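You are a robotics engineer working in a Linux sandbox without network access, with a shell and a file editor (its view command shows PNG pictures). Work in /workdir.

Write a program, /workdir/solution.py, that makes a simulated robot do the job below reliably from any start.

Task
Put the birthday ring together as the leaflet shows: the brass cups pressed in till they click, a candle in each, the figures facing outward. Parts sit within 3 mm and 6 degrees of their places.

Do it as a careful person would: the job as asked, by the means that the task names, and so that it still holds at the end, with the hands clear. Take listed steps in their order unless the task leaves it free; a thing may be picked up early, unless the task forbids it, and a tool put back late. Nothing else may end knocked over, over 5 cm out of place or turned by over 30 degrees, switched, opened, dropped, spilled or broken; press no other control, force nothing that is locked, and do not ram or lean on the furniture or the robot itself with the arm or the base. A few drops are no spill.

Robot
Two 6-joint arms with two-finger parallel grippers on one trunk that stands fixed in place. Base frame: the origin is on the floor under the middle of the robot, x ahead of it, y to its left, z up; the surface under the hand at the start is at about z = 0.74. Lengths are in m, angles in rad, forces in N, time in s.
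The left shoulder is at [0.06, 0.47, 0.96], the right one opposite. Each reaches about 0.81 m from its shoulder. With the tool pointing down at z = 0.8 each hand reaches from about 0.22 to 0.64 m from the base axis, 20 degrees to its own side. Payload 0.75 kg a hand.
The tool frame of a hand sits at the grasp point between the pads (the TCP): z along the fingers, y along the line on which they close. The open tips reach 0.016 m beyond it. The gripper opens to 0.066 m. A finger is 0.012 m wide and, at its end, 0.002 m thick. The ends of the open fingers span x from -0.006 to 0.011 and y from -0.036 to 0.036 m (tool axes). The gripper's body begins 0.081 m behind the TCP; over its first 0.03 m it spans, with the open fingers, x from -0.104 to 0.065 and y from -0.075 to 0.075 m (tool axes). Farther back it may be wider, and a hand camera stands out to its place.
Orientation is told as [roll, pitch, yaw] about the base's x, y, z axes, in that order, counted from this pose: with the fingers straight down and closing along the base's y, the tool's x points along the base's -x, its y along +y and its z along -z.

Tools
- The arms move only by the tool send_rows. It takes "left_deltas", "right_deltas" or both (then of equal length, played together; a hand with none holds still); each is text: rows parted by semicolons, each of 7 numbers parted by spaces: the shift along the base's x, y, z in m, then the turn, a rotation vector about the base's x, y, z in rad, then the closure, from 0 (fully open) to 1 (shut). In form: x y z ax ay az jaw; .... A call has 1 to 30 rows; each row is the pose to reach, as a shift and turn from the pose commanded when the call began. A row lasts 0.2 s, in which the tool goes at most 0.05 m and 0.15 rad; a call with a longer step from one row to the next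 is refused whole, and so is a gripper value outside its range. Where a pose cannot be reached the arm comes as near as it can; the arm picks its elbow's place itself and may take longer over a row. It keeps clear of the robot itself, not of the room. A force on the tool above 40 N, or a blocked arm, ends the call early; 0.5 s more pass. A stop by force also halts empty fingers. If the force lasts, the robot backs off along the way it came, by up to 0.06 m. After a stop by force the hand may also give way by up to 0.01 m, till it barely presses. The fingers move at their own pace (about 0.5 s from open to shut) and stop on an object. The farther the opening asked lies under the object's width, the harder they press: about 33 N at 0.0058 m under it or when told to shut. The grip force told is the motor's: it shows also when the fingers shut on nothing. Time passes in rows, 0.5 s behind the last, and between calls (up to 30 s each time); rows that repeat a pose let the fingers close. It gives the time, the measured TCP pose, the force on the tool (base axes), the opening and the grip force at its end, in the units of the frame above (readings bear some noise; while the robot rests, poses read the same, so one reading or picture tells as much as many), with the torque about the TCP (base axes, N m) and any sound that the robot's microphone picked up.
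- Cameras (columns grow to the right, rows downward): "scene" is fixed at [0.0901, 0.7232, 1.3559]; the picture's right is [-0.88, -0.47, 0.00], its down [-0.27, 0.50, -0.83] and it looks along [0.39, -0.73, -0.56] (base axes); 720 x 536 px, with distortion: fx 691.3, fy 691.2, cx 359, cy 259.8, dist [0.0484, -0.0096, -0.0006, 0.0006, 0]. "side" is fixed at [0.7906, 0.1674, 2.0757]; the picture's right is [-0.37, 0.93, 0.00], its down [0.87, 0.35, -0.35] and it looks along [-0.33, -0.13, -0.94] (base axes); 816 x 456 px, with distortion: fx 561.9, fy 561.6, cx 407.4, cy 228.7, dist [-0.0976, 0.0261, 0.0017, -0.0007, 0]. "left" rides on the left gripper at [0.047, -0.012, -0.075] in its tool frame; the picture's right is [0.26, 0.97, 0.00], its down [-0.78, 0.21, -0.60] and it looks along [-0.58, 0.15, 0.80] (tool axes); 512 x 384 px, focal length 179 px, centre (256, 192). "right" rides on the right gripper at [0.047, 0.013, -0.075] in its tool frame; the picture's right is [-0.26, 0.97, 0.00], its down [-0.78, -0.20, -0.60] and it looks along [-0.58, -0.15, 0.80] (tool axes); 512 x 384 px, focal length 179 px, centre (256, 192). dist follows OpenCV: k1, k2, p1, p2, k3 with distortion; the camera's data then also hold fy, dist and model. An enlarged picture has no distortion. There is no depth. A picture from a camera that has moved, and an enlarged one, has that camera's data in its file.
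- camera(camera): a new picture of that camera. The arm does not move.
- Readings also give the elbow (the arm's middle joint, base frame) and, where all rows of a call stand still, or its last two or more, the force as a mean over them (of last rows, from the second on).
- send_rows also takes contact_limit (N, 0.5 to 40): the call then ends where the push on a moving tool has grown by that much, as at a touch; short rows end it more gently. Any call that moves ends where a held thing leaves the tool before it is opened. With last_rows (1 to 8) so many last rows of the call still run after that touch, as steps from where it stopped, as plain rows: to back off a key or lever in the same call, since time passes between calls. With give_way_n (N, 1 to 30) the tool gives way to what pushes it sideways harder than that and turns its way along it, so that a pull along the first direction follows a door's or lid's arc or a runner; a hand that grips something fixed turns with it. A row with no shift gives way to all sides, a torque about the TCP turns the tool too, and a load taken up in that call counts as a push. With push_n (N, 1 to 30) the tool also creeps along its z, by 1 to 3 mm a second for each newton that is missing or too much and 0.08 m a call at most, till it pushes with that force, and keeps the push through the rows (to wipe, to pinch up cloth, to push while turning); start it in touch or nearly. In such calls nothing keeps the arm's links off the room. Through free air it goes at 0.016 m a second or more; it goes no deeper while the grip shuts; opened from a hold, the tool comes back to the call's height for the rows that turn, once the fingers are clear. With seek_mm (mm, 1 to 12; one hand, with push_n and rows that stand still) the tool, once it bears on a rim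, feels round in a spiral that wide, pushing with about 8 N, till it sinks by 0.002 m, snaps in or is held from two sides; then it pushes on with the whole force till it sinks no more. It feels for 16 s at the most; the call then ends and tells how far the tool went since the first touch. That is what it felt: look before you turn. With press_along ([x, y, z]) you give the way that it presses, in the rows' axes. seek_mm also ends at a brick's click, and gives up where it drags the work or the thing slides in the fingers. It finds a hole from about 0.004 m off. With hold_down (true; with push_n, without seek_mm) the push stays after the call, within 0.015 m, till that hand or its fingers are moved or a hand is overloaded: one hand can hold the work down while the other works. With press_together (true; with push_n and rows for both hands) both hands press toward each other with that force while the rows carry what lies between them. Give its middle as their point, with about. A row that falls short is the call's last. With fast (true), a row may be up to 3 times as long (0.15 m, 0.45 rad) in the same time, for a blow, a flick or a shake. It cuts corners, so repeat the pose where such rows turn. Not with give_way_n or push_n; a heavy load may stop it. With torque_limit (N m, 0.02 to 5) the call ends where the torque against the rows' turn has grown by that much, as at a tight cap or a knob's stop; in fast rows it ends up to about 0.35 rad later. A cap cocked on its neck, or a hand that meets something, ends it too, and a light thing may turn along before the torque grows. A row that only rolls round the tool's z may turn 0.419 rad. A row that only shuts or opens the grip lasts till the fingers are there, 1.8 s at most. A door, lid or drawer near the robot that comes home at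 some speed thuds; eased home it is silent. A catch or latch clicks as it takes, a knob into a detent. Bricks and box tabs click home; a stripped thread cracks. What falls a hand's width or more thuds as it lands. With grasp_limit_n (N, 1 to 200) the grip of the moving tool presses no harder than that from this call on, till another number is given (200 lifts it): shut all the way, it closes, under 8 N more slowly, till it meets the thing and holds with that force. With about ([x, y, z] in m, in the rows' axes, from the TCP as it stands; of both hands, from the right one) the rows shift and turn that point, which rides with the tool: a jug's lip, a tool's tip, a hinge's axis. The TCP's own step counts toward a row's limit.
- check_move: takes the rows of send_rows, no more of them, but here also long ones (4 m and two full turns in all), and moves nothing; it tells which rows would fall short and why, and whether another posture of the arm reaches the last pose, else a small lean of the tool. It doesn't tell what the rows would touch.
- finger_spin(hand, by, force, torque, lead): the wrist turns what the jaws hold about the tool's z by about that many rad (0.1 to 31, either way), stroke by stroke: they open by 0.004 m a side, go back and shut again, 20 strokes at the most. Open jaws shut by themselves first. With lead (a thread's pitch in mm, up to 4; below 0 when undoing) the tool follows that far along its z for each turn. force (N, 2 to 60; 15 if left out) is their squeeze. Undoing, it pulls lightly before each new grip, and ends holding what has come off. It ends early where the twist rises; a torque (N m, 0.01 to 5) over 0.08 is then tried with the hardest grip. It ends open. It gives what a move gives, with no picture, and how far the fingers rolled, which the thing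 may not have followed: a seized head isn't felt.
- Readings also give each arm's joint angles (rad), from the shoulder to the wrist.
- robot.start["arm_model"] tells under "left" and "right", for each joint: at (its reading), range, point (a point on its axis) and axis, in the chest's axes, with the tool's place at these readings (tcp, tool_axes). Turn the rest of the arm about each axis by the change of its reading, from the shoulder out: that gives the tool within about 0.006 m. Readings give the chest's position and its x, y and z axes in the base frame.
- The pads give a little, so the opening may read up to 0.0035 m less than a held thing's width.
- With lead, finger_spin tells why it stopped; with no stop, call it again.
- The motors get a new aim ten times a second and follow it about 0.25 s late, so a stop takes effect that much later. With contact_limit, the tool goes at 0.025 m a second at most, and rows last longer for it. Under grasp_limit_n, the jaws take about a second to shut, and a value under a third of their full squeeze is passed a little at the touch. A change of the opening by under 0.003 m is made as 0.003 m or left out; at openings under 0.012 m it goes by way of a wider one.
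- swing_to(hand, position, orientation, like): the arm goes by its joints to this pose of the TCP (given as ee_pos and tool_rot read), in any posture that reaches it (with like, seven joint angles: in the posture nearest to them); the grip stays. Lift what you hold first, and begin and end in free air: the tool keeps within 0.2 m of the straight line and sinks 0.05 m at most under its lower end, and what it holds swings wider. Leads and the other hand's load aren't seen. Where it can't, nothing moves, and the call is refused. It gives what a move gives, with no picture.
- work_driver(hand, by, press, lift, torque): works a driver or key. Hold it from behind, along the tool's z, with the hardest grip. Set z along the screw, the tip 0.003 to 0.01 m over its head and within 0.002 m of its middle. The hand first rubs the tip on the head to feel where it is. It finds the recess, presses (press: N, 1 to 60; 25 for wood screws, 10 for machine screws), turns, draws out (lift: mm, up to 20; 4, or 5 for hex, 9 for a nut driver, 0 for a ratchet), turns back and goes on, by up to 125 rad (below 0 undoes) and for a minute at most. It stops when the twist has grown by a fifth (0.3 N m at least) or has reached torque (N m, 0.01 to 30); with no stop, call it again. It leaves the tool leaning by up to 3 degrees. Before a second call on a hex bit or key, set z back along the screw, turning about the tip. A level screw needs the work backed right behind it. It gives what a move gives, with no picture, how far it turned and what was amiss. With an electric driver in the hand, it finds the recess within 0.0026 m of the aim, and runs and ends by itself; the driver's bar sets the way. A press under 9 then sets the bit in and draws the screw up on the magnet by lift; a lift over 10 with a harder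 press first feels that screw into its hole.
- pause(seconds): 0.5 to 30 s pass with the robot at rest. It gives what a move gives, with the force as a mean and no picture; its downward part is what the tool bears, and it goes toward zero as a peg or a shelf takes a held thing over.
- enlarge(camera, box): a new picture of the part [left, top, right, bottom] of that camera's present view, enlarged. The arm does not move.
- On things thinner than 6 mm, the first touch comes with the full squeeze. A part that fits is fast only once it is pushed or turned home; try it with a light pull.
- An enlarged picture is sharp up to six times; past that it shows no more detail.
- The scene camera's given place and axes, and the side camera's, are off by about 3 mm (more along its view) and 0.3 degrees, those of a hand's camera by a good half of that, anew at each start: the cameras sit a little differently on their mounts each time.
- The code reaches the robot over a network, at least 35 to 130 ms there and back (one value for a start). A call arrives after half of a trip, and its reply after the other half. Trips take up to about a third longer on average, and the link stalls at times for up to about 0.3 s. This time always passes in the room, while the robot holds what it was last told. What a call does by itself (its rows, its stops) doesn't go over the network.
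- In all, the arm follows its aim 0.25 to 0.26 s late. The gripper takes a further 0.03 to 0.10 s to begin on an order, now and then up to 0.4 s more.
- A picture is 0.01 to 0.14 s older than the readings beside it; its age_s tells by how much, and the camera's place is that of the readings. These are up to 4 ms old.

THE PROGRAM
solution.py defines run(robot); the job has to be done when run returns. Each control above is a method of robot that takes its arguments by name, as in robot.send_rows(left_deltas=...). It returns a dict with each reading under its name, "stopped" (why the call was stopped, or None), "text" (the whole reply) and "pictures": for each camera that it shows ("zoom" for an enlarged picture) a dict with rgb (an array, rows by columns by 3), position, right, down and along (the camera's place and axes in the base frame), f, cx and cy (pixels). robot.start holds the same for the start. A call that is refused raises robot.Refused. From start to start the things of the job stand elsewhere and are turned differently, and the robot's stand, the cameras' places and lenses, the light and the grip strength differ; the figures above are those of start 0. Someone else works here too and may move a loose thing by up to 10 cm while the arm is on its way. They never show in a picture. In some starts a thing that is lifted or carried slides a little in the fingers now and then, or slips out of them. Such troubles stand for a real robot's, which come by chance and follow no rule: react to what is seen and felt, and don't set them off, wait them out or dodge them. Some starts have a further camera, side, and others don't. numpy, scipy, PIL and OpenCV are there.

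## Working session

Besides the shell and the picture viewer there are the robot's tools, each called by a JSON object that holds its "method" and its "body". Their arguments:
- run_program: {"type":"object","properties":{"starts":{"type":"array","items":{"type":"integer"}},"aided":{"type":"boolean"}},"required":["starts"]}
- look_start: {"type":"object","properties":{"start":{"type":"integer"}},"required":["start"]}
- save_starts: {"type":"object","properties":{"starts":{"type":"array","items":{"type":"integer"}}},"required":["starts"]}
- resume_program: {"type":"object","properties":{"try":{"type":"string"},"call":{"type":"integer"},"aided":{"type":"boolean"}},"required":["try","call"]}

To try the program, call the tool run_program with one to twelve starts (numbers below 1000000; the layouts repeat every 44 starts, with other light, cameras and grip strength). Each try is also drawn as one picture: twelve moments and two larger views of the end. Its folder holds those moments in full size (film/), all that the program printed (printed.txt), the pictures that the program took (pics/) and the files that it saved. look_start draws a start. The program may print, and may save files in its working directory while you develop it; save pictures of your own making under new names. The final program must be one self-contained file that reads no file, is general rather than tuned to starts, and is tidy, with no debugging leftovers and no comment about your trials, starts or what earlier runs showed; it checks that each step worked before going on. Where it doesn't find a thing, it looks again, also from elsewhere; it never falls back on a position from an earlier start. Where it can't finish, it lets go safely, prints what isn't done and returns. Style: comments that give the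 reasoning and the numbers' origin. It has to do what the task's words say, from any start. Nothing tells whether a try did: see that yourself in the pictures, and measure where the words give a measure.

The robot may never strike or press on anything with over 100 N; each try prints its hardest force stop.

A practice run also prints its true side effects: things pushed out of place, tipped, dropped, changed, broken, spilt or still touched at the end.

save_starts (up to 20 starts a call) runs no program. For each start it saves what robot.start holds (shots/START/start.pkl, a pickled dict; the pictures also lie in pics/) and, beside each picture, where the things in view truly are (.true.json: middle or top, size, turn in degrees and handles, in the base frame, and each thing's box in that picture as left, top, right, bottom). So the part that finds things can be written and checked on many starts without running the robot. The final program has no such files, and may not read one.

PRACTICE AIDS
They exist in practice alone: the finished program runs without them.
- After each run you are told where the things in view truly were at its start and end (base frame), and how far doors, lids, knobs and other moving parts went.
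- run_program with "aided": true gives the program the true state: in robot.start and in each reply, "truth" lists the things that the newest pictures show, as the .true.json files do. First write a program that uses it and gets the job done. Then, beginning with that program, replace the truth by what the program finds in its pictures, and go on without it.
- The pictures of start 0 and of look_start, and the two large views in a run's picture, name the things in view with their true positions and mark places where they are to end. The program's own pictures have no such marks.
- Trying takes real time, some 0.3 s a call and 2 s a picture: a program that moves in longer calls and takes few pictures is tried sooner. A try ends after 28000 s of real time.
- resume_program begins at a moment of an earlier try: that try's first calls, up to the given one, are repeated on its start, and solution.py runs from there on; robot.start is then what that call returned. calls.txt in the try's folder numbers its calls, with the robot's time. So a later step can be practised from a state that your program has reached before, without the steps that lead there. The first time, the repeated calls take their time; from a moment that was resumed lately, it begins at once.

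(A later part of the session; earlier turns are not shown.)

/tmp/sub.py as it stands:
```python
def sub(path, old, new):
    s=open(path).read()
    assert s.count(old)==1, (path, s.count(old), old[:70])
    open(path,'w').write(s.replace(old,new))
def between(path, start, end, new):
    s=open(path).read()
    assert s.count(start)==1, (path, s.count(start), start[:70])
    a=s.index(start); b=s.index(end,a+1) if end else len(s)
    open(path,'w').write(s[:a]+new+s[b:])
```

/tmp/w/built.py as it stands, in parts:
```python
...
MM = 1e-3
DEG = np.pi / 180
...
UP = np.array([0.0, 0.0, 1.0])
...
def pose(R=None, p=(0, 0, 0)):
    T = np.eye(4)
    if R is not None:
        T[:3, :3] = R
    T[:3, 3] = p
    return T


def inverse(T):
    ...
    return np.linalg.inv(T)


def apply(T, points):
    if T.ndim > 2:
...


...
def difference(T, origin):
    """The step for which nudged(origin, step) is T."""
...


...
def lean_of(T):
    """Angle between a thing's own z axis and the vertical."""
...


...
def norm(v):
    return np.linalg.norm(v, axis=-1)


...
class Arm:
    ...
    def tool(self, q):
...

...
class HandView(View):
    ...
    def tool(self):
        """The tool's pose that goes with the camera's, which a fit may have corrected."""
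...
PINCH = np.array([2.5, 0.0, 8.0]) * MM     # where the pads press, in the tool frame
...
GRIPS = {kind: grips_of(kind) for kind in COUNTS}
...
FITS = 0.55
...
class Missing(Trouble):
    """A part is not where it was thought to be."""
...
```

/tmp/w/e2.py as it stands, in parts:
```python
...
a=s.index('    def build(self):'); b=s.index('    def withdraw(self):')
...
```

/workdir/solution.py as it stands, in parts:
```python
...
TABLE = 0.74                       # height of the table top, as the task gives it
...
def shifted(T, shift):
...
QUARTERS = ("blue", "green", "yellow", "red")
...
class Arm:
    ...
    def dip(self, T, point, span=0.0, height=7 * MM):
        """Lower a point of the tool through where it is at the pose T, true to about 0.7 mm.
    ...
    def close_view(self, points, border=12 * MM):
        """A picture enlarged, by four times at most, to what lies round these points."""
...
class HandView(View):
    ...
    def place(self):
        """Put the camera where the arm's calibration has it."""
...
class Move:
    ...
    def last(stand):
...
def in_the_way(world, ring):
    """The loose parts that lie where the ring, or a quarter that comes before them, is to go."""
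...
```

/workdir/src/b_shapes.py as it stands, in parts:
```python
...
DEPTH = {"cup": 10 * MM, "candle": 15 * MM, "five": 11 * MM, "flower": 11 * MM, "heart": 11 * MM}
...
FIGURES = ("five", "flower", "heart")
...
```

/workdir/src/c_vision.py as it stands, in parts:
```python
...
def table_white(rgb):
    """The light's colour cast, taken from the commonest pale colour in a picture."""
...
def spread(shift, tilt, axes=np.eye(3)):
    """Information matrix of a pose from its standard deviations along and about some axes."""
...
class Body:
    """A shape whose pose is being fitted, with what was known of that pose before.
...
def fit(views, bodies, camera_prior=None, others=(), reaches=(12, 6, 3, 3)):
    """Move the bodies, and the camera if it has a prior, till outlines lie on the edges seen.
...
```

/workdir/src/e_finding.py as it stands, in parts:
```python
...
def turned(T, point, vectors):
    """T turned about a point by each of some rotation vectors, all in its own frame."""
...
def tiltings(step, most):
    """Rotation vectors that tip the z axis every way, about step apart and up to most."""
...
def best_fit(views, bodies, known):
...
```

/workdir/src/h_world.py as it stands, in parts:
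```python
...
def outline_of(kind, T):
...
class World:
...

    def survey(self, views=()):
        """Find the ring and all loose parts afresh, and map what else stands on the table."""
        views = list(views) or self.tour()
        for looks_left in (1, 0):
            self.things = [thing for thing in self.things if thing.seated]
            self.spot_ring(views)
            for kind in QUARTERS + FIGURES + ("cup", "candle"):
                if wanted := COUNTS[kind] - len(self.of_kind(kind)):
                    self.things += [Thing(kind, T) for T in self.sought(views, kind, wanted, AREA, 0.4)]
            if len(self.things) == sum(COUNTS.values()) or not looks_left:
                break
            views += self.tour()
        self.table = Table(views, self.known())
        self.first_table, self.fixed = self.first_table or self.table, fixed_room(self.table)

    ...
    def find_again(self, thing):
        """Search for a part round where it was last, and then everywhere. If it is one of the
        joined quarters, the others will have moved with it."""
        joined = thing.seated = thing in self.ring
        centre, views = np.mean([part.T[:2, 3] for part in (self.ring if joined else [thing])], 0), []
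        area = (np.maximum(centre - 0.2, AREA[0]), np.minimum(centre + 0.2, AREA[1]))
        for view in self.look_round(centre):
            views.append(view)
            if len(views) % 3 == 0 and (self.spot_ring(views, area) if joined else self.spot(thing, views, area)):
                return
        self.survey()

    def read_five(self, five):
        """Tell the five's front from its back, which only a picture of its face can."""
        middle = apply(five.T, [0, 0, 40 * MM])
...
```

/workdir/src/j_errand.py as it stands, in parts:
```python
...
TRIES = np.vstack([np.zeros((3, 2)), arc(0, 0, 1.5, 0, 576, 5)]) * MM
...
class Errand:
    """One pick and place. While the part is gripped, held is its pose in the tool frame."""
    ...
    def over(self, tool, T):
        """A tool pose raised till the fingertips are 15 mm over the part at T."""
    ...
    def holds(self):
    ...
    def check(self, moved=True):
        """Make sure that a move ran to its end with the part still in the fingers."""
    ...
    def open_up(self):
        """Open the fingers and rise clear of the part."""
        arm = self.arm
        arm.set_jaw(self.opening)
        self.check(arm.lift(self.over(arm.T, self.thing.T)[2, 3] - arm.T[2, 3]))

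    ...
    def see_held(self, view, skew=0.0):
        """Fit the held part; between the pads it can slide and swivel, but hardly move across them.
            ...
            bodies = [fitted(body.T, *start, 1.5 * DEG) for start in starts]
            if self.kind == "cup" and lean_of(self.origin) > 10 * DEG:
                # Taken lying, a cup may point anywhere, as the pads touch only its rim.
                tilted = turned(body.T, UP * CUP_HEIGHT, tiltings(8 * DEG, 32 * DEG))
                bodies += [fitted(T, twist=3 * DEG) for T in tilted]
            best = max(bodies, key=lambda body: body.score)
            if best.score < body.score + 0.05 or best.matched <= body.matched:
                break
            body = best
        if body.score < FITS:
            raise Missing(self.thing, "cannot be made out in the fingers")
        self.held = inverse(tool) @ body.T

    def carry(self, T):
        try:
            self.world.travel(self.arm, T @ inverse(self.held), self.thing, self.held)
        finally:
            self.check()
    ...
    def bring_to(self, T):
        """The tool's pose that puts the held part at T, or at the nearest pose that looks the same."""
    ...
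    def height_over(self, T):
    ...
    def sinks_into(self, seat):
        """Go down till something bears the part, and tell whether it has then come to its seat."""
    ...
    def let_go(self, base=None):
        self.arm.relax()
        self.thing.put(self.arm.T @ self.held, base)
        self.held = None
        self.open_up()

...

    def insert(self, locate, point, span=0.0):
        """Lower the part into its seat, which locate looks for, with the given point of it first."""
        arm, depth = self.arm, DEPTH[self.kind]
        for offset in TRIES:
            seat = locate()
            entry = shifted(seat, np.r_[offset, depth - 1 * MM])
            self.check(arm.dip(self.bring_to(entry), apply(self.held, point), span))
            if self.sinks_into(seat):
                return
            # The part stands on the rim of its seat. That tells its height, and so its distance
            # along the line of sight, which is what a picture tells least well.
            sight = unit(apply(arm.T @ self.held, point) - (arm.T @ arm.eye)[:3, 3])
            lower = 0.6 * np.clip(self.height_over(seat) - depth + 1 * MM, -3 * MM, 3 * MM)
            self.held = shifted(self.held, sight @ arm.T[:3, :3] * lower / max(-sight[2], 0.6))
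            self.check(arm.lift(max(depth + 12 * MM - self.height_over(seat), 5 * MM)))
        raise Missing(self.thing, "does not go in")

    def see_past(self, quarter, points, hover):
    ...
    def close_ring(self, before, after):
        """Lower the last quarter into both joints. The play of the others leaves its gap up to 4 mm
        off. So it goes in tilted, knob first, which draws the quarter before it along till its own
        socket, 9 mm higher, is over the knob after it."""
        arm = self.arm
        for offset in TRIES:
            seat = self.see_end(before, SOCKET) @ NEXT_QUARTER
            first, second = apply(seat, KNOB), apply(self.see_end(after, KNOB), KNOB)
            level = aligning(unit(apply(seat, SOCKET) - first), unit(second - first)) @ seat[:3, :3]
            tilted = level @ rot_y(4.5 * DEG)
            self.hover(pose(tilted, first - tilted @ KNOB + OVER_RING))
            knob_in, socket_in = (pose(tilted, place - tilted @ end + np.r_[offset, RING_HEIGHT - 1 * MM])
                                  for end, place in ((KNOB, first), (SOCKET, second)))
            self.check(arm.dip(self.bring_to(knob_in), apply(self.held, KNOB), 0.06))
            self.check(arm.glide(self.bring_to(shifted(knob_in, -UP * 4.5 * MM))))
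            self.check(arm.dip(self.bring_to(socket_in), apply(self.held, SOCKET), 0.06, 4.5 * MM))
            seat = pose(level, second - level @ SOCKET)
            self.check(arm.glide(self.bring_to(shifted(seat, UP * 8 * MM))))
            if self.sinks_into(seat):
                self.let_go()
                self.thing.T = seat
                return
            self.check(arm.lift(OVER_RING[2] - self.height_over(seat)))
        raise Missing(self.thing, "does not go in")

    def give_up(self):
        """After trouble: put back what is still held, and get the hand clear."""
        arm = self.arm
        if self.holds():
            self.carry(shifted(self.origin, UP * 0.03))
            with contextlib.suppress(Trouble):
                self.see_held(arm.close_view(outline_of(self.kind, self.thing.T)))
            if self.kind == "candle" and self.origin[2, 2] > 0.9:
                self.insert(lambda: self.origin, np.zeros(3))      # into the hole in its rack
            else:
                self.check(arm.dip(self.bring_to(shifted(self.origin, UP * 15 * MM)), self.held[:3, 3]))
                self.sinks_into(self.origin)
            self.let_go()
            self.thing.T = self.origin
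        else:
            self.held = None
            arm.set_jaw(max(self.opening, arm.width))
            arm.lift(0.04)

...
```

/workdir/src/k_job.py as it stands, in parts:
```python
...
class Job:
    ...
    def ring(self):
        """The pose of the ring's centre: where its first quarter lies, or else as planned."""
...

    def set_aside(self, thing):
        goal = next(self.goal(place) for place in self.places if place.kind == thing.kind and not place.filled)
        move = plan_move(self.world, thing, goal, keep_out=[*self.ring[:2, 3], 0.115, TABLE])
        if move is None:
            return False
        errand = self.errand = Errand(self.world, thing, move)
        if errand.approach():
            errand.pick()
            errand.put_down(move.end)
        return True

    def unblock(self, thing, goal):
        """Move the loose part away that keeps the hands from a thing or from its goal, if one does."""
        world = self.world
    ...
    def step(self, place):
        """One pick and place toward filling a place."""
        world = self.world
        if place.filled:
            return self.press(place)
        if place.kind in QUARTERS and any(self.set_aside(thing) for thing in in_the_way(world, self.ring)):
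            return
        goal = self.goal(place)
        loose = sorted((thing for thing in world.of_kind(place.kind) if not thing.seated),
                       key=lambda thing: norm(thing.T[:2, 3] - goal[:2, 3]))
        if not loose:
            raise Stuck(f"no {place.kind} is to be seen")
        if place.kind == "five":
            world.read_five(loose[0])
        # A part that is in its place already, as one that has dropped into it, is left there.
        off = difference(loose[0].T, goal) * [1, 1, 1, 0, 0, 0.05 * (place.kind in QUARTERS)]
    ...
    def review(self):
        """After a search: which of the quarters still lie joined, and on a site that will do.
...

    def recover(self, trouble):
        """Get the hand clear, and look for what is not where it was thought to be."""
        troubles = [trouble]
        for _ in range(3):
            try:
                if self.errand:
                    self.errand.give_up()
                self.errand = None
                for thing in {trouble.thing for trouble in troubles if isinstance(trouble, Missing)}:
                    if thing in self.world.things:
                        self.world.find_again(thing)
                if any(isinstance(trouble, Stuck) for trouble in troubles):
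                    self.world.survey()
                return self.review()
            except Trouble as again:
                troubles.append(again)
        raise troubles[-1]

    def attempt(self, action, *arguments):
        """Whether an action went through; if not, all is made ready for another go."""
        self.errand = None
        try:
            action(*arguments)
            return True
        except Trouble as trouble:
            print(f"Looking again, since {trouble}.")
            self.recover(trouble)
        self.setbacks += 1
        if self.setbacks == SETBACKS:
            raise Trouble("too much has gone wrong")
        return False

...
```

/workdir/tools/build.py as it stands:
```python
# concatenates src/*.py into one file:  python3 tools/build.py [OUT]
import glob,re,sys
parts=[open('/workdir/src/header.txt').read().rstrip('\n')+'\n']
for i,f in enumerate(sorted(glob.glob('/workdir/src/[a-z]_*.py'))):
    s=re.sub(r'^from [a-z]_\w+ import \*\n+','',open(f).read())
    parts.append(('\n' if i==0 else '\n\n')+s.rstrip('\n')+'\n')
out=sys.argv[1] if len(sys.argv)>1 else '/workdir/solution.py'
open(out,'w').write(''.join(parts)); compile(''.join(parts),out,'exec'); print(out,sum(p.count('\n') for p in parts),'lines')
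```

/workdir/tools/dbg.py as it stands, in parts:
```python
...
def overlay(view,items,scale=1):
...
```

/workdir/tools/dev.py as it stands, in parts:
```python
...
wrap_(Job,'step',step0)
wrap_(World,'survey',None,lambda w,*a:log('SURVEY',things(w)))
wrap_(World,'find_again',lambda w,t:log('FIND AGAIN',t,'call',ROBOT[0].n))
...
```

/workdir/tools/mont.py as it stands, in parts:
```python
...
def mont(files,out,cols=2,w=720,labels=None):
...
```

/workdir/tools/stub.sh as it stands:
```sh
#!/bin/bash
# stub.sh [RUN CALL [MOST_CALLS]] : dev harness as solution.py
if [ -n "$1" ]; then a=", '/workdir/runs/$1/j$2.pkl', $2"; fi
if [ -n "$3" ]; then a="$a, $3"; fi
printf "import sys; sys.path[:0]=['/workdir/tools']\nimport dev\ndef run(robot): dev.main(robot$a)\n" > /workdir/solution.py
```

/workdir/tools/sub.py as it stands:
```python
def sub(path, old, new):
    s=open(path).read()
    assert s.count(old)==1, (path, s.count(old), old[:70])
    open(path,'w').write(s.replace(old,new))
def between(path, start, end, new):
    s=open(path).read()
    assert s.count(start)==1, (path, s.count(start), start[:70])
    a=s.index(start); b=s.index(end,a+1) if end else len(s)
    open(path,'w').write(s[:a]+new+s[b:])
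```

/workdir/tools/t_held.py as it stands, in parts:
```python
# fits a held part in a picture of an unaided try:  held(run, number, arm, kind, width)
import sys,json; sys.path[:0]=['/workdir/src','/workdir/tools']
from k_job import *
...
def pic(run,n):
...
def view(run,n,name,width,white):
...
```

```bash
cd /workdir; sed -n 25,190p src/e_finding.py
```

```text
def colour_volume(views, colour, area, layers, known=()):
    """How far the views agree on a colour in each cell of space. Things known hide their part; but
    something may have dropped on a quarter, so over one all counts that stands out from it."""
    points = np.concatenate([grid_points(area, TABLE + z) for z in layers])
    total = weights = 0.0
    for view in views:
        like, hidden, low = view.likeness(colour), view.hidden.copy(), np.zeros_like(view.hidden)
        for kind, T in known:
            mask = cv2.dilate(view.draw(SOLIDS[kind], T), np.ones((3, 3), np.uint8))
            if kind not in QUARTERS:
                hidden |= mask
            elif mask.any():
                low |= mask
                level = np.log(view.rgb[mask > 0] + 8.0)
                like[mask > 0] *= np.clip(norm(level - np.median(level, 0)) / 0.12 - 1, 0, 1)
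        like, weight = seen_at(view, points, like, hidden)
        weight *= (points[..., 2] > TABLE + RING_HEIGHT) | (view.sample(view.project(points), low) == 0)
        total, weights = total + like * weight, weights + weight
    # A cell that no picture shows speaks neither for the colour nor against it.
    volume = (total + 0.3 * 0.02) / (weights + 0.02)
    return volume.reshape(len(layers), -1, volume.shape[1])


def proposals(views, kind, area=AREA, known=(), anyhow=False, least=0.45):
    """Poses of a part that are filled with its colour: for one place after another, the best few."""
    layers = LAYERS[1:2] if kind in QUARTERS and not anyhow else LAYERS
    volume = colour_volume(views, SOLIDS[kind][0].colour, area, layers, known)
    seeds = np.argwhere(volume.max(0) > 0.55)
    volume = np.pad(volume, ((0, 0), (30, 30), (30, 30)))
    over = np.zeros(len(seeds), bool)
    for other, T in known:
        if other in QUARTERS and anyhow:
            gaps = norm(area[0] + seeds[:, None] * CELL - apply(T, CORES[other])[:, :2]).min(1)
            over |= gaps < (70 if kind in QUARTERS else 20) * MM
    rests = [(T, True) for T in resting_poses(kind, anyhow)] + [(T, over) for T in raised_poses(kind) if over.any()]
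    options, ways, scores = [], [], []
    for way, (rest, borne) in enumerate(rests):
        standing = abs(rest[2, 2]) > 0.9 and kind not in QUARTERS
        for yaw in range(0, 360 if not standing else 180 if kind in FIGURES else 1, 10):
            T = pose(rot_z(yaw * DEG)) @ rest
            core = apply(T, CORES[kind])
            middle = np.zeros(2) if kind in QUARTERS else core[:, :2].mean(0)
            cells = seeds[:, None] + 30 + np.rint((core[:, :2] - middle) / CELL).astype(int)
            layer = np.abs(core[:, 2:] - TABLE - layers).argmin(1)
            scores.append(volume[layer, cells[..., 0], cells[..., 1]].mean(1) * borne)
            options.append(shifted(T, np.r_[-middle, 0]))
            ways.append(way)
    scores = np.array(scores)
    apart = 70 * MM if kind in QUARTERS else 30 * MM if kind in FIGURES else 20 * MM
    while scores.size and scores.max() > least:
        near = norm(seeds - seeds[scores.max(0).argmax()]) * CELL < apart
        best, chosen = scores[:, near].max(1), []
        for i in np.argsort(-best):
            alike = [options[j] for j in chosen if ways[j] == ways[i]]
            if (best[i] > 0.75 * best.max() and len(alike) < 2
                    and all(norm(difference(options[i], T)[3:]) > 35 * DEG for T in alike)):
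                chosen.append(i)
        # Where a pose fits over a patch of cells, the patch's middle is taken.
        places = [area[0] + seeds[near][scores[i, near] > best[i] - 0.03].mean(0) * CELL for i in chosen]
        yield best.max(), [shifted(options[i], np.r_[place, 0]) for i, place in zip(chosen, places)]
        scores[:, near] = 0


def resting_body(kind, T, shift=5 * MM, yaw=15 * DEG):
    """A body for a part at rest. One that stands flat is no higher or more tipped than it is known
    to be, but for a candle, which has room to lean in its rack."""
    rise, tip = (0.2 * MM, 0.1 * DEG) if abs(T[2, 2]) > np.cos(3.5 * DEG) else (2 * MM, 4 * DEG)
    if kind == "candle" and T[2, 2] > 0.9:
        return Body(kind, T, spread([shift, shift, 2 * MM], [2 * DEG, 2 * DEG, yaw]), 15 * MM)
    return Body(kind, T, spread([shift, shift, rise], [tip, tip, yaw]))


def turned(T, point, vectors):
    """T turned about a point by each of some rotation vectors, all in its own frame."""
    return [T @ pose(turn(vector), point - turn(vector) @ point) for vector in vectors]


def tiltings(step, most):
    """Rotation vectors that tip the z axis every way, about step apart and up to most."""
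    return [np.r_[axis, 0] for angle in np.arange(step, most + step / 2, step)
            for axis in arc(0, 0, angle, 0, 360, int(2 * np.pi * np.sin(angle) / step) + 2)[1:]]


def nearby(kind, T):
    """Poses round T at which to start anew. Colour places a part only to a cell or two, and a
    quarter still less well along its arc; a fit may stick that far off."""
    along = np.outer([-20, -10, 10, 20] if kind in QUARTERS else [], UP) * DEG
    return ([shifted(T, np.r_[offset, 0]) for offset in arc(0, 0, 1.5 * CELL, 0, 300, 6)]
            + turned(T, np.array([0, -RING_RADIUS, 0]), along))


def tumbled(kind, T):
    """Poses near T in which a part may lean on something. A cup's colour tells nothing of its axis."""
    angle = (8 if kind in QUARTERS else 15 if kind == "candle" else 25) * DEG
    vectors = tiltings(30 * DEG, 150 * DEG) if kind == "cup" else np.vstack([np.eye(3), -np.eye(3)]) * angle
    return [T] + turned(T, CORES[kind].mean(0), vectors)


def showing(views, kind, T, most=5):
    """The views that show a part best."""
    def worth(view):
        core = apply(T, CORES[kind])
        pixels = view.project(core)
        share = np.mean(view.inside(pixels, 2) & ~view.lookup(view.hidden, pixels) & (view.depth(core) > 0.02))
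        return share ** 2 * view.f / norm(core.mean(0) - view.T[:3, 3]) * (share > 0.3)

    return [view for view in sorted(views, key=worth, reverse=True)[:most] if worth(view) > 0]


def best_fit(views, bodies, known):
    for body in bodies:
        reach = 4 * MM * max(view.f / view.depth(body.T[:3, 3]) for view in views)
        fit(views, [body], None, known, (max(reach, 5), max(reach / 2, 4), 3))
    return max(bodies, key=lambda body: body.score)


def scored(views, best, known):
    """The views disagree by some millimetres, so a body is scored in each on its own. The worst of
    several is left out, since in one of them something unknown may stand in front."""
    alone = [Body(best.kind, best.T, spread(2.5 * MM, 0.5 * DEG), best.sunk) for _ in views]
    for view, body in zip(views, alone):
        fit([view], [body], None, known, (8, 4, 3))
    alone = sorted(alone, key=lambda body: body.score)[len(alone) > 3:]
    best.matched, best.count = np.sum([(body.matched, body.count) for body in alone], 0)
    return best


def find(views, kind, wanted, area, known, anyhow):
    """Parts of a kind that the views show: for each its fitted body and how well its colour fills it.
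    Once parts have been handled, they may lie anyhow."""
    found = []
    for _, (colour_score, poses) in zip(range(30), proposals(views, kind, area, known, anyhow)):
        if chosen := showing(views, kind, poses[0]):
            best = best_fit(chosen, [resting_body(kind, T) for T in poses], known)
            if colour_score > 0.65 and best.score < 0.7:
                other = best_fit(chosen, [resting_body(kind, T) for T in nearby(kind, best.before)], known)
                best = max(best, other, key=lambda body: body.score)
            found.append((scored(chosen, best, known), colour_score))
    if anyhow and sum(body.score > 0.8 for body, _ in found) < wanted:
        for i, (body, colour_score) in enumerate(found[:wanted + 8]):
            if body.score <= 0.8 and (chosen := showing(views, kind, body.T)):
                leaning = [Body(kind, T, spread(5 * MM, 15 * DEG)) for T in tumbled(kind, body.T)]
                other = scored(chosen, best_fit(chosen, leaning, known), known)
                if other.score > body.score + 0.08:
                    found[i] = other, colour_score
    return found


# ---------------------------------------------------------------- calibrating the arms
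# The hands lie some degrees from where they are read, mostly through the joints' zeros. Seeing
# the same parts from many postures gives those zeros, and the parts' places along with them.

ERROR_SPREAD = np.r_[0.025, 0.010, 0.010, 0.055, 0.055, 0.055, [4 * MM] * 3, [0.005] * 3,
                     [0.7 * MM] * 3, [0.004] * 3]


def camera_shift(views):
    """How far a camera sits from its nominal place, from where it sees the open fingertips."""
    shifts = []
    for view in views:
        view.T, view.hidden = view.arm.mount, np.zeros_like(view.hidden)
        tips = Body("fingertips", np.eye(4), spread(2.5 * MM, 1e-4))
        fit([view], [tips], reaches=(24, 12, 6, 3))
        shifts.append((tips.matched, -tips.T[:3, 3]))
    shifts.sort(key=lambda item: -item[0])
    return np.median([shift for _, shift in shifts[:len(shifts) // 2 + 1]], 0)
```

```bash
cd /workdir; cat > /tmp/w/p1.py <<'EOF'
import sys; sys.path[:0]=['/workdir/tools']
from sub import *
J='/workdir/src/j_errand.py'
sub(J,'''            body = best
        if body.score < FITS:
''','''            body = best
        if body.score < 0.68 and self.kind in FIGURES:
            # Taken by its rounded edges, a figure may also roll between the pads and ride up on them.
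            rolled = turned(tool @ self.held, apply(self.grip.T, PINCH), [0 * UP] + tiltings(15 * DEG, 30 * DEG))
            bodies = [Body(self.kind, T @ pose(None, UP * rise), spread(4 * MM, 8 * DEG))
                      for T in rolled for rise in (0, -6 * MM, 6 * MM)]
            body = max(body, best_fit([view], bodies, ()), key=lambda body: body.score)
        if body.score < FITS:
''')
sub(J,'''    def insert(self, locate, point, span=0.0):
        """Lower the part into its seat, which locate looks for, with the given point of it first."""
        arm, depth = self.arm, DEPTH[self.kind]
        for offset in TRIES:
''','''    def tries(self):
        """The offsets at which to try a seat. A part that swivels in the fingers by more than it does
        in sliding meets something with one end, and then more trying would not help."""
        first = self.held
        for offset in TRIES:
            yield offset
            if norm(difference(self.held, first)[3:]) > 15 * DEG:
                break
        raise Missing(self.thing, "does not go in")

    def insert(self, locate, point, span=0.0):
        """Lower the part into its seat, which locate looks for, with the given point of it first."""
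        arm, depth = self.arm, DEPTH[self.kind]
        for offset in self.tries():
''')
sub(J,'''self.height_over(seat), 5 * MM)))
        raise Missing(self.thing, "does not go in")
''','''self.height_over(seat), 5 * MM)))
''')
sub(J,'''        arm = self.arm
        for offset in TRIES:
''','''        arm = self.arm
        for offset in self.tries():
''')
sub(J,'''self.height_over(seat)))
        raise Missing(self.thing, "does not go in")
''','''self.height_over(seat)))
''')
EOF
python3 /tmp/w/p1.py; cat > /tmp/w/th.py <<'EOF'
import sys,time; sys.path[:0]=['/workdir/tools']
from t_held import *
ims=[]
for run,n,kind,w,leans in (('058_start350',637,'five',.023,(-35,)),('058_start350',649,'five',.023,(-35,)),('058_start318',665,'heart',.040,(-54,-45)),('058_start318',667,'heart',.040,(-54,-45))):
    white=np.median([table_white(pic(run,k)['rgb']) for k in (5,6,10,11,14,15)],0)
    v=view(run,n,'right',w,white)
    for g in GRIPS[kind]:
        if g.width>.02 and g.lean in leans:
            e=Errand.__new__(Errand); e.kind,e.grip,e.held,e.thing=kind,g,inverse(g.T),kind; t=time.time()
            try: e.see_held(v)
            except Missing as m: print(n,g.lean,m); continue
            b=Body(kind,v.tool@e.held,spread(1e-5,1e-5)); fit([v],[b],None,(),(3,)); at=pose(None,apply(g.T,PINCH))
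            print(n,g.lean,'%.2f'%b.score,difference(e.held@at,inverse(g.T)@at)*[1e3,1e3,1e3,57,57,57],'lean',round(lean_of(b.T)/DEG),'%.1fs'%(time.time()-t)); ims.append(overlay(v,[b]))
mont(ims,'/tmp/a.png',4,400)
EOF
rm -f /tmp/a.png; python3 /tmp/w/th.py
```

```text
637 -35 0.71 [ 7.4 -0.4 -1.1  3.7 -1.   6.8] lean 2 1.0s
637 -35 0.78 [ 6.8 -0.  -5.4  3.9  1.6  6.3] lean 4 1.0s
649 -35 0.62 [ 6.8 -0.4 -0.4  2.8 -0.3  5.5] lean 3 1.0s
649 -35 0.83 [ 6.8 -0.  -5.4  4.6  1.7  7.6] lean 5 1.1s
665 -45 0.94 [-6.8 -0.2 -0.8 -8.8  6.9 12.7] lean 18 1.2s
665 -54 0.93 [-6.  -0.1 -0.8 -7.9 -2.3 13.1] lean 18 1.1s
667 -45 0.96 [-7.  -0.3 -0.4 -8.8  7.5 12.8] lean 18 0.8s
667 -54 0.94 [-6.  -0.1 -0.7 -8.1 -2.2 13.1] lean 18 1.1s
```

```bash
cd /workdir; cat > /tmp/w/p2.py <<'EOF'
import sys; sys.path[:0]=['/workdir/tools']
from sub import *
J='/workdir/src/j_errand.py'; K='/workdir/src/k_job.py'; H='/workdir/src/h_world.py'
between(J,'    def give_up(self):','        else:\n            self.held = None','''    def give_up(self):
        """After trouble: put back what is still held, and get the hand clear. A part that had to be
        taken askew goes to its spare place instead, where it stays in reach even if it tips over."""
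        arm, back = self.arm, self.move.end if self.move.skew else self.origin
        if self.holds():
            self.carry(shifted(back, UP * 0.03))
            with contextlib.suppress(Trouble):
                self.see_held(arm.close_view(outline_of(self.kind, self.thing.T)))
            if self.kind == "candle" and back[2, 2] > 0.9:
                self.insert(lambda: back, np.zeros(3))     # into the hole in its rack
            else:
                self.check(arm.dip(self.bring_to(shifted(back, UP * 15 * MM)), self.held[:3, 3]))
                self.sinks_into(back)
            self.let_go()
            self.thing.T = back
''')
between(K,'    def recover(self, trouble):','    def attempt(','''    def recover(self, trouble):
        """Get the hand clear, and look for what is not where it was thought to be. A part that has
        dropped or jammed may have knocked others, or met one, so then the whole table is searched."""
        world, troubles = self.world, [trouble]
        touched = self.errand is not None and self.errand.origin is not None
        for clear in (Errand.give_up, Errand.give_up, Errand.abandon, Errand.abandon):
            try:
                if self.errand:
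                    clear(self.errand)
                self.errand = None
                lost = {trouble.thing for trouble in troubles if isinstance(trouble, Missing)} & {*world.things}
                found = [thing for thing in lost if world.find_again(thing)]
                if touched or len(found) < len(lost) or any(isinstance(trouble, Stuck) for trouble in troubles):
                    world.survey(sure=found)
                return self.review()
            except Trouble as again:
                troubles.append(again)
        raise troubles[-1]

''')
sub(K,'''    def set_aside(self, thing):
''','''    def set_aside(self, thing, tight=False):
''')
sub(K,'''keep_out=[*self.ring[:2, 3], 0.115, TABLE])''','''[*self.ring[:2, 3], 0.115, TABLE], tight)''')
sub(K,'''        if place.kind in QUARTERS and any(self.set_aside(thing) for thing in in_the_way(world, self.ring)):
            return
''','''        blocking = in_the_way(world, self.ring) if place.kind in QUARTERS else []
        if any(self.set_aside(thing, tight) for tight in (False, True) for thing in blocking):
            return
''')
sub(H,'''    def survey(self, views=()):
        """Find the ring and all loose parts afresh, and map what else stands on the table."""
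''','''    def survey(self, views=(), sure=()):
        """Find the ring and the loose parts afresh, but for sure ones, and map what else is on the table."""
''')
sub(H,'if thing.seated]\n            self.spot_ring','if thing.seated or thing in sure]\n            self.spot_ring')
sub(H,'''        """Search for a part round where it was last, and then everywhere. If it is one of the
        joined quarters, the others will have moved with it."""''','''        """Whether a part is found round where it was last. If it is one of the joined quarters,
        the others will have moved with it."""''')
sub(H,'''area)):
                return
        self.survey()
''','''area)):
                return True
        return False
''')
EOF
python3 /tmp/w/p2.py; python3 tools/build.py /tmp/w/b.py; awk 'length>120' /tmp/w/b.py; sed -i "s/wrap_(World,'survey',None,lambda w,\*a:/wrap_(World,'survey',None,lambda w,*a,**k:/" tools/dev.py; grep -n "'survey'" tools/dev.py; tools/stub.sh; cat solution.py
```

```text
/tmp/w/b.py 2691 lines
79:wrap_(World,'survey',None,lambda w,*a,**k:log('SURVEY',things(w)))
import sys; sys.path[:0]=['/workdir/tools']
import dev
def run(robot): dev.main(robot)
```

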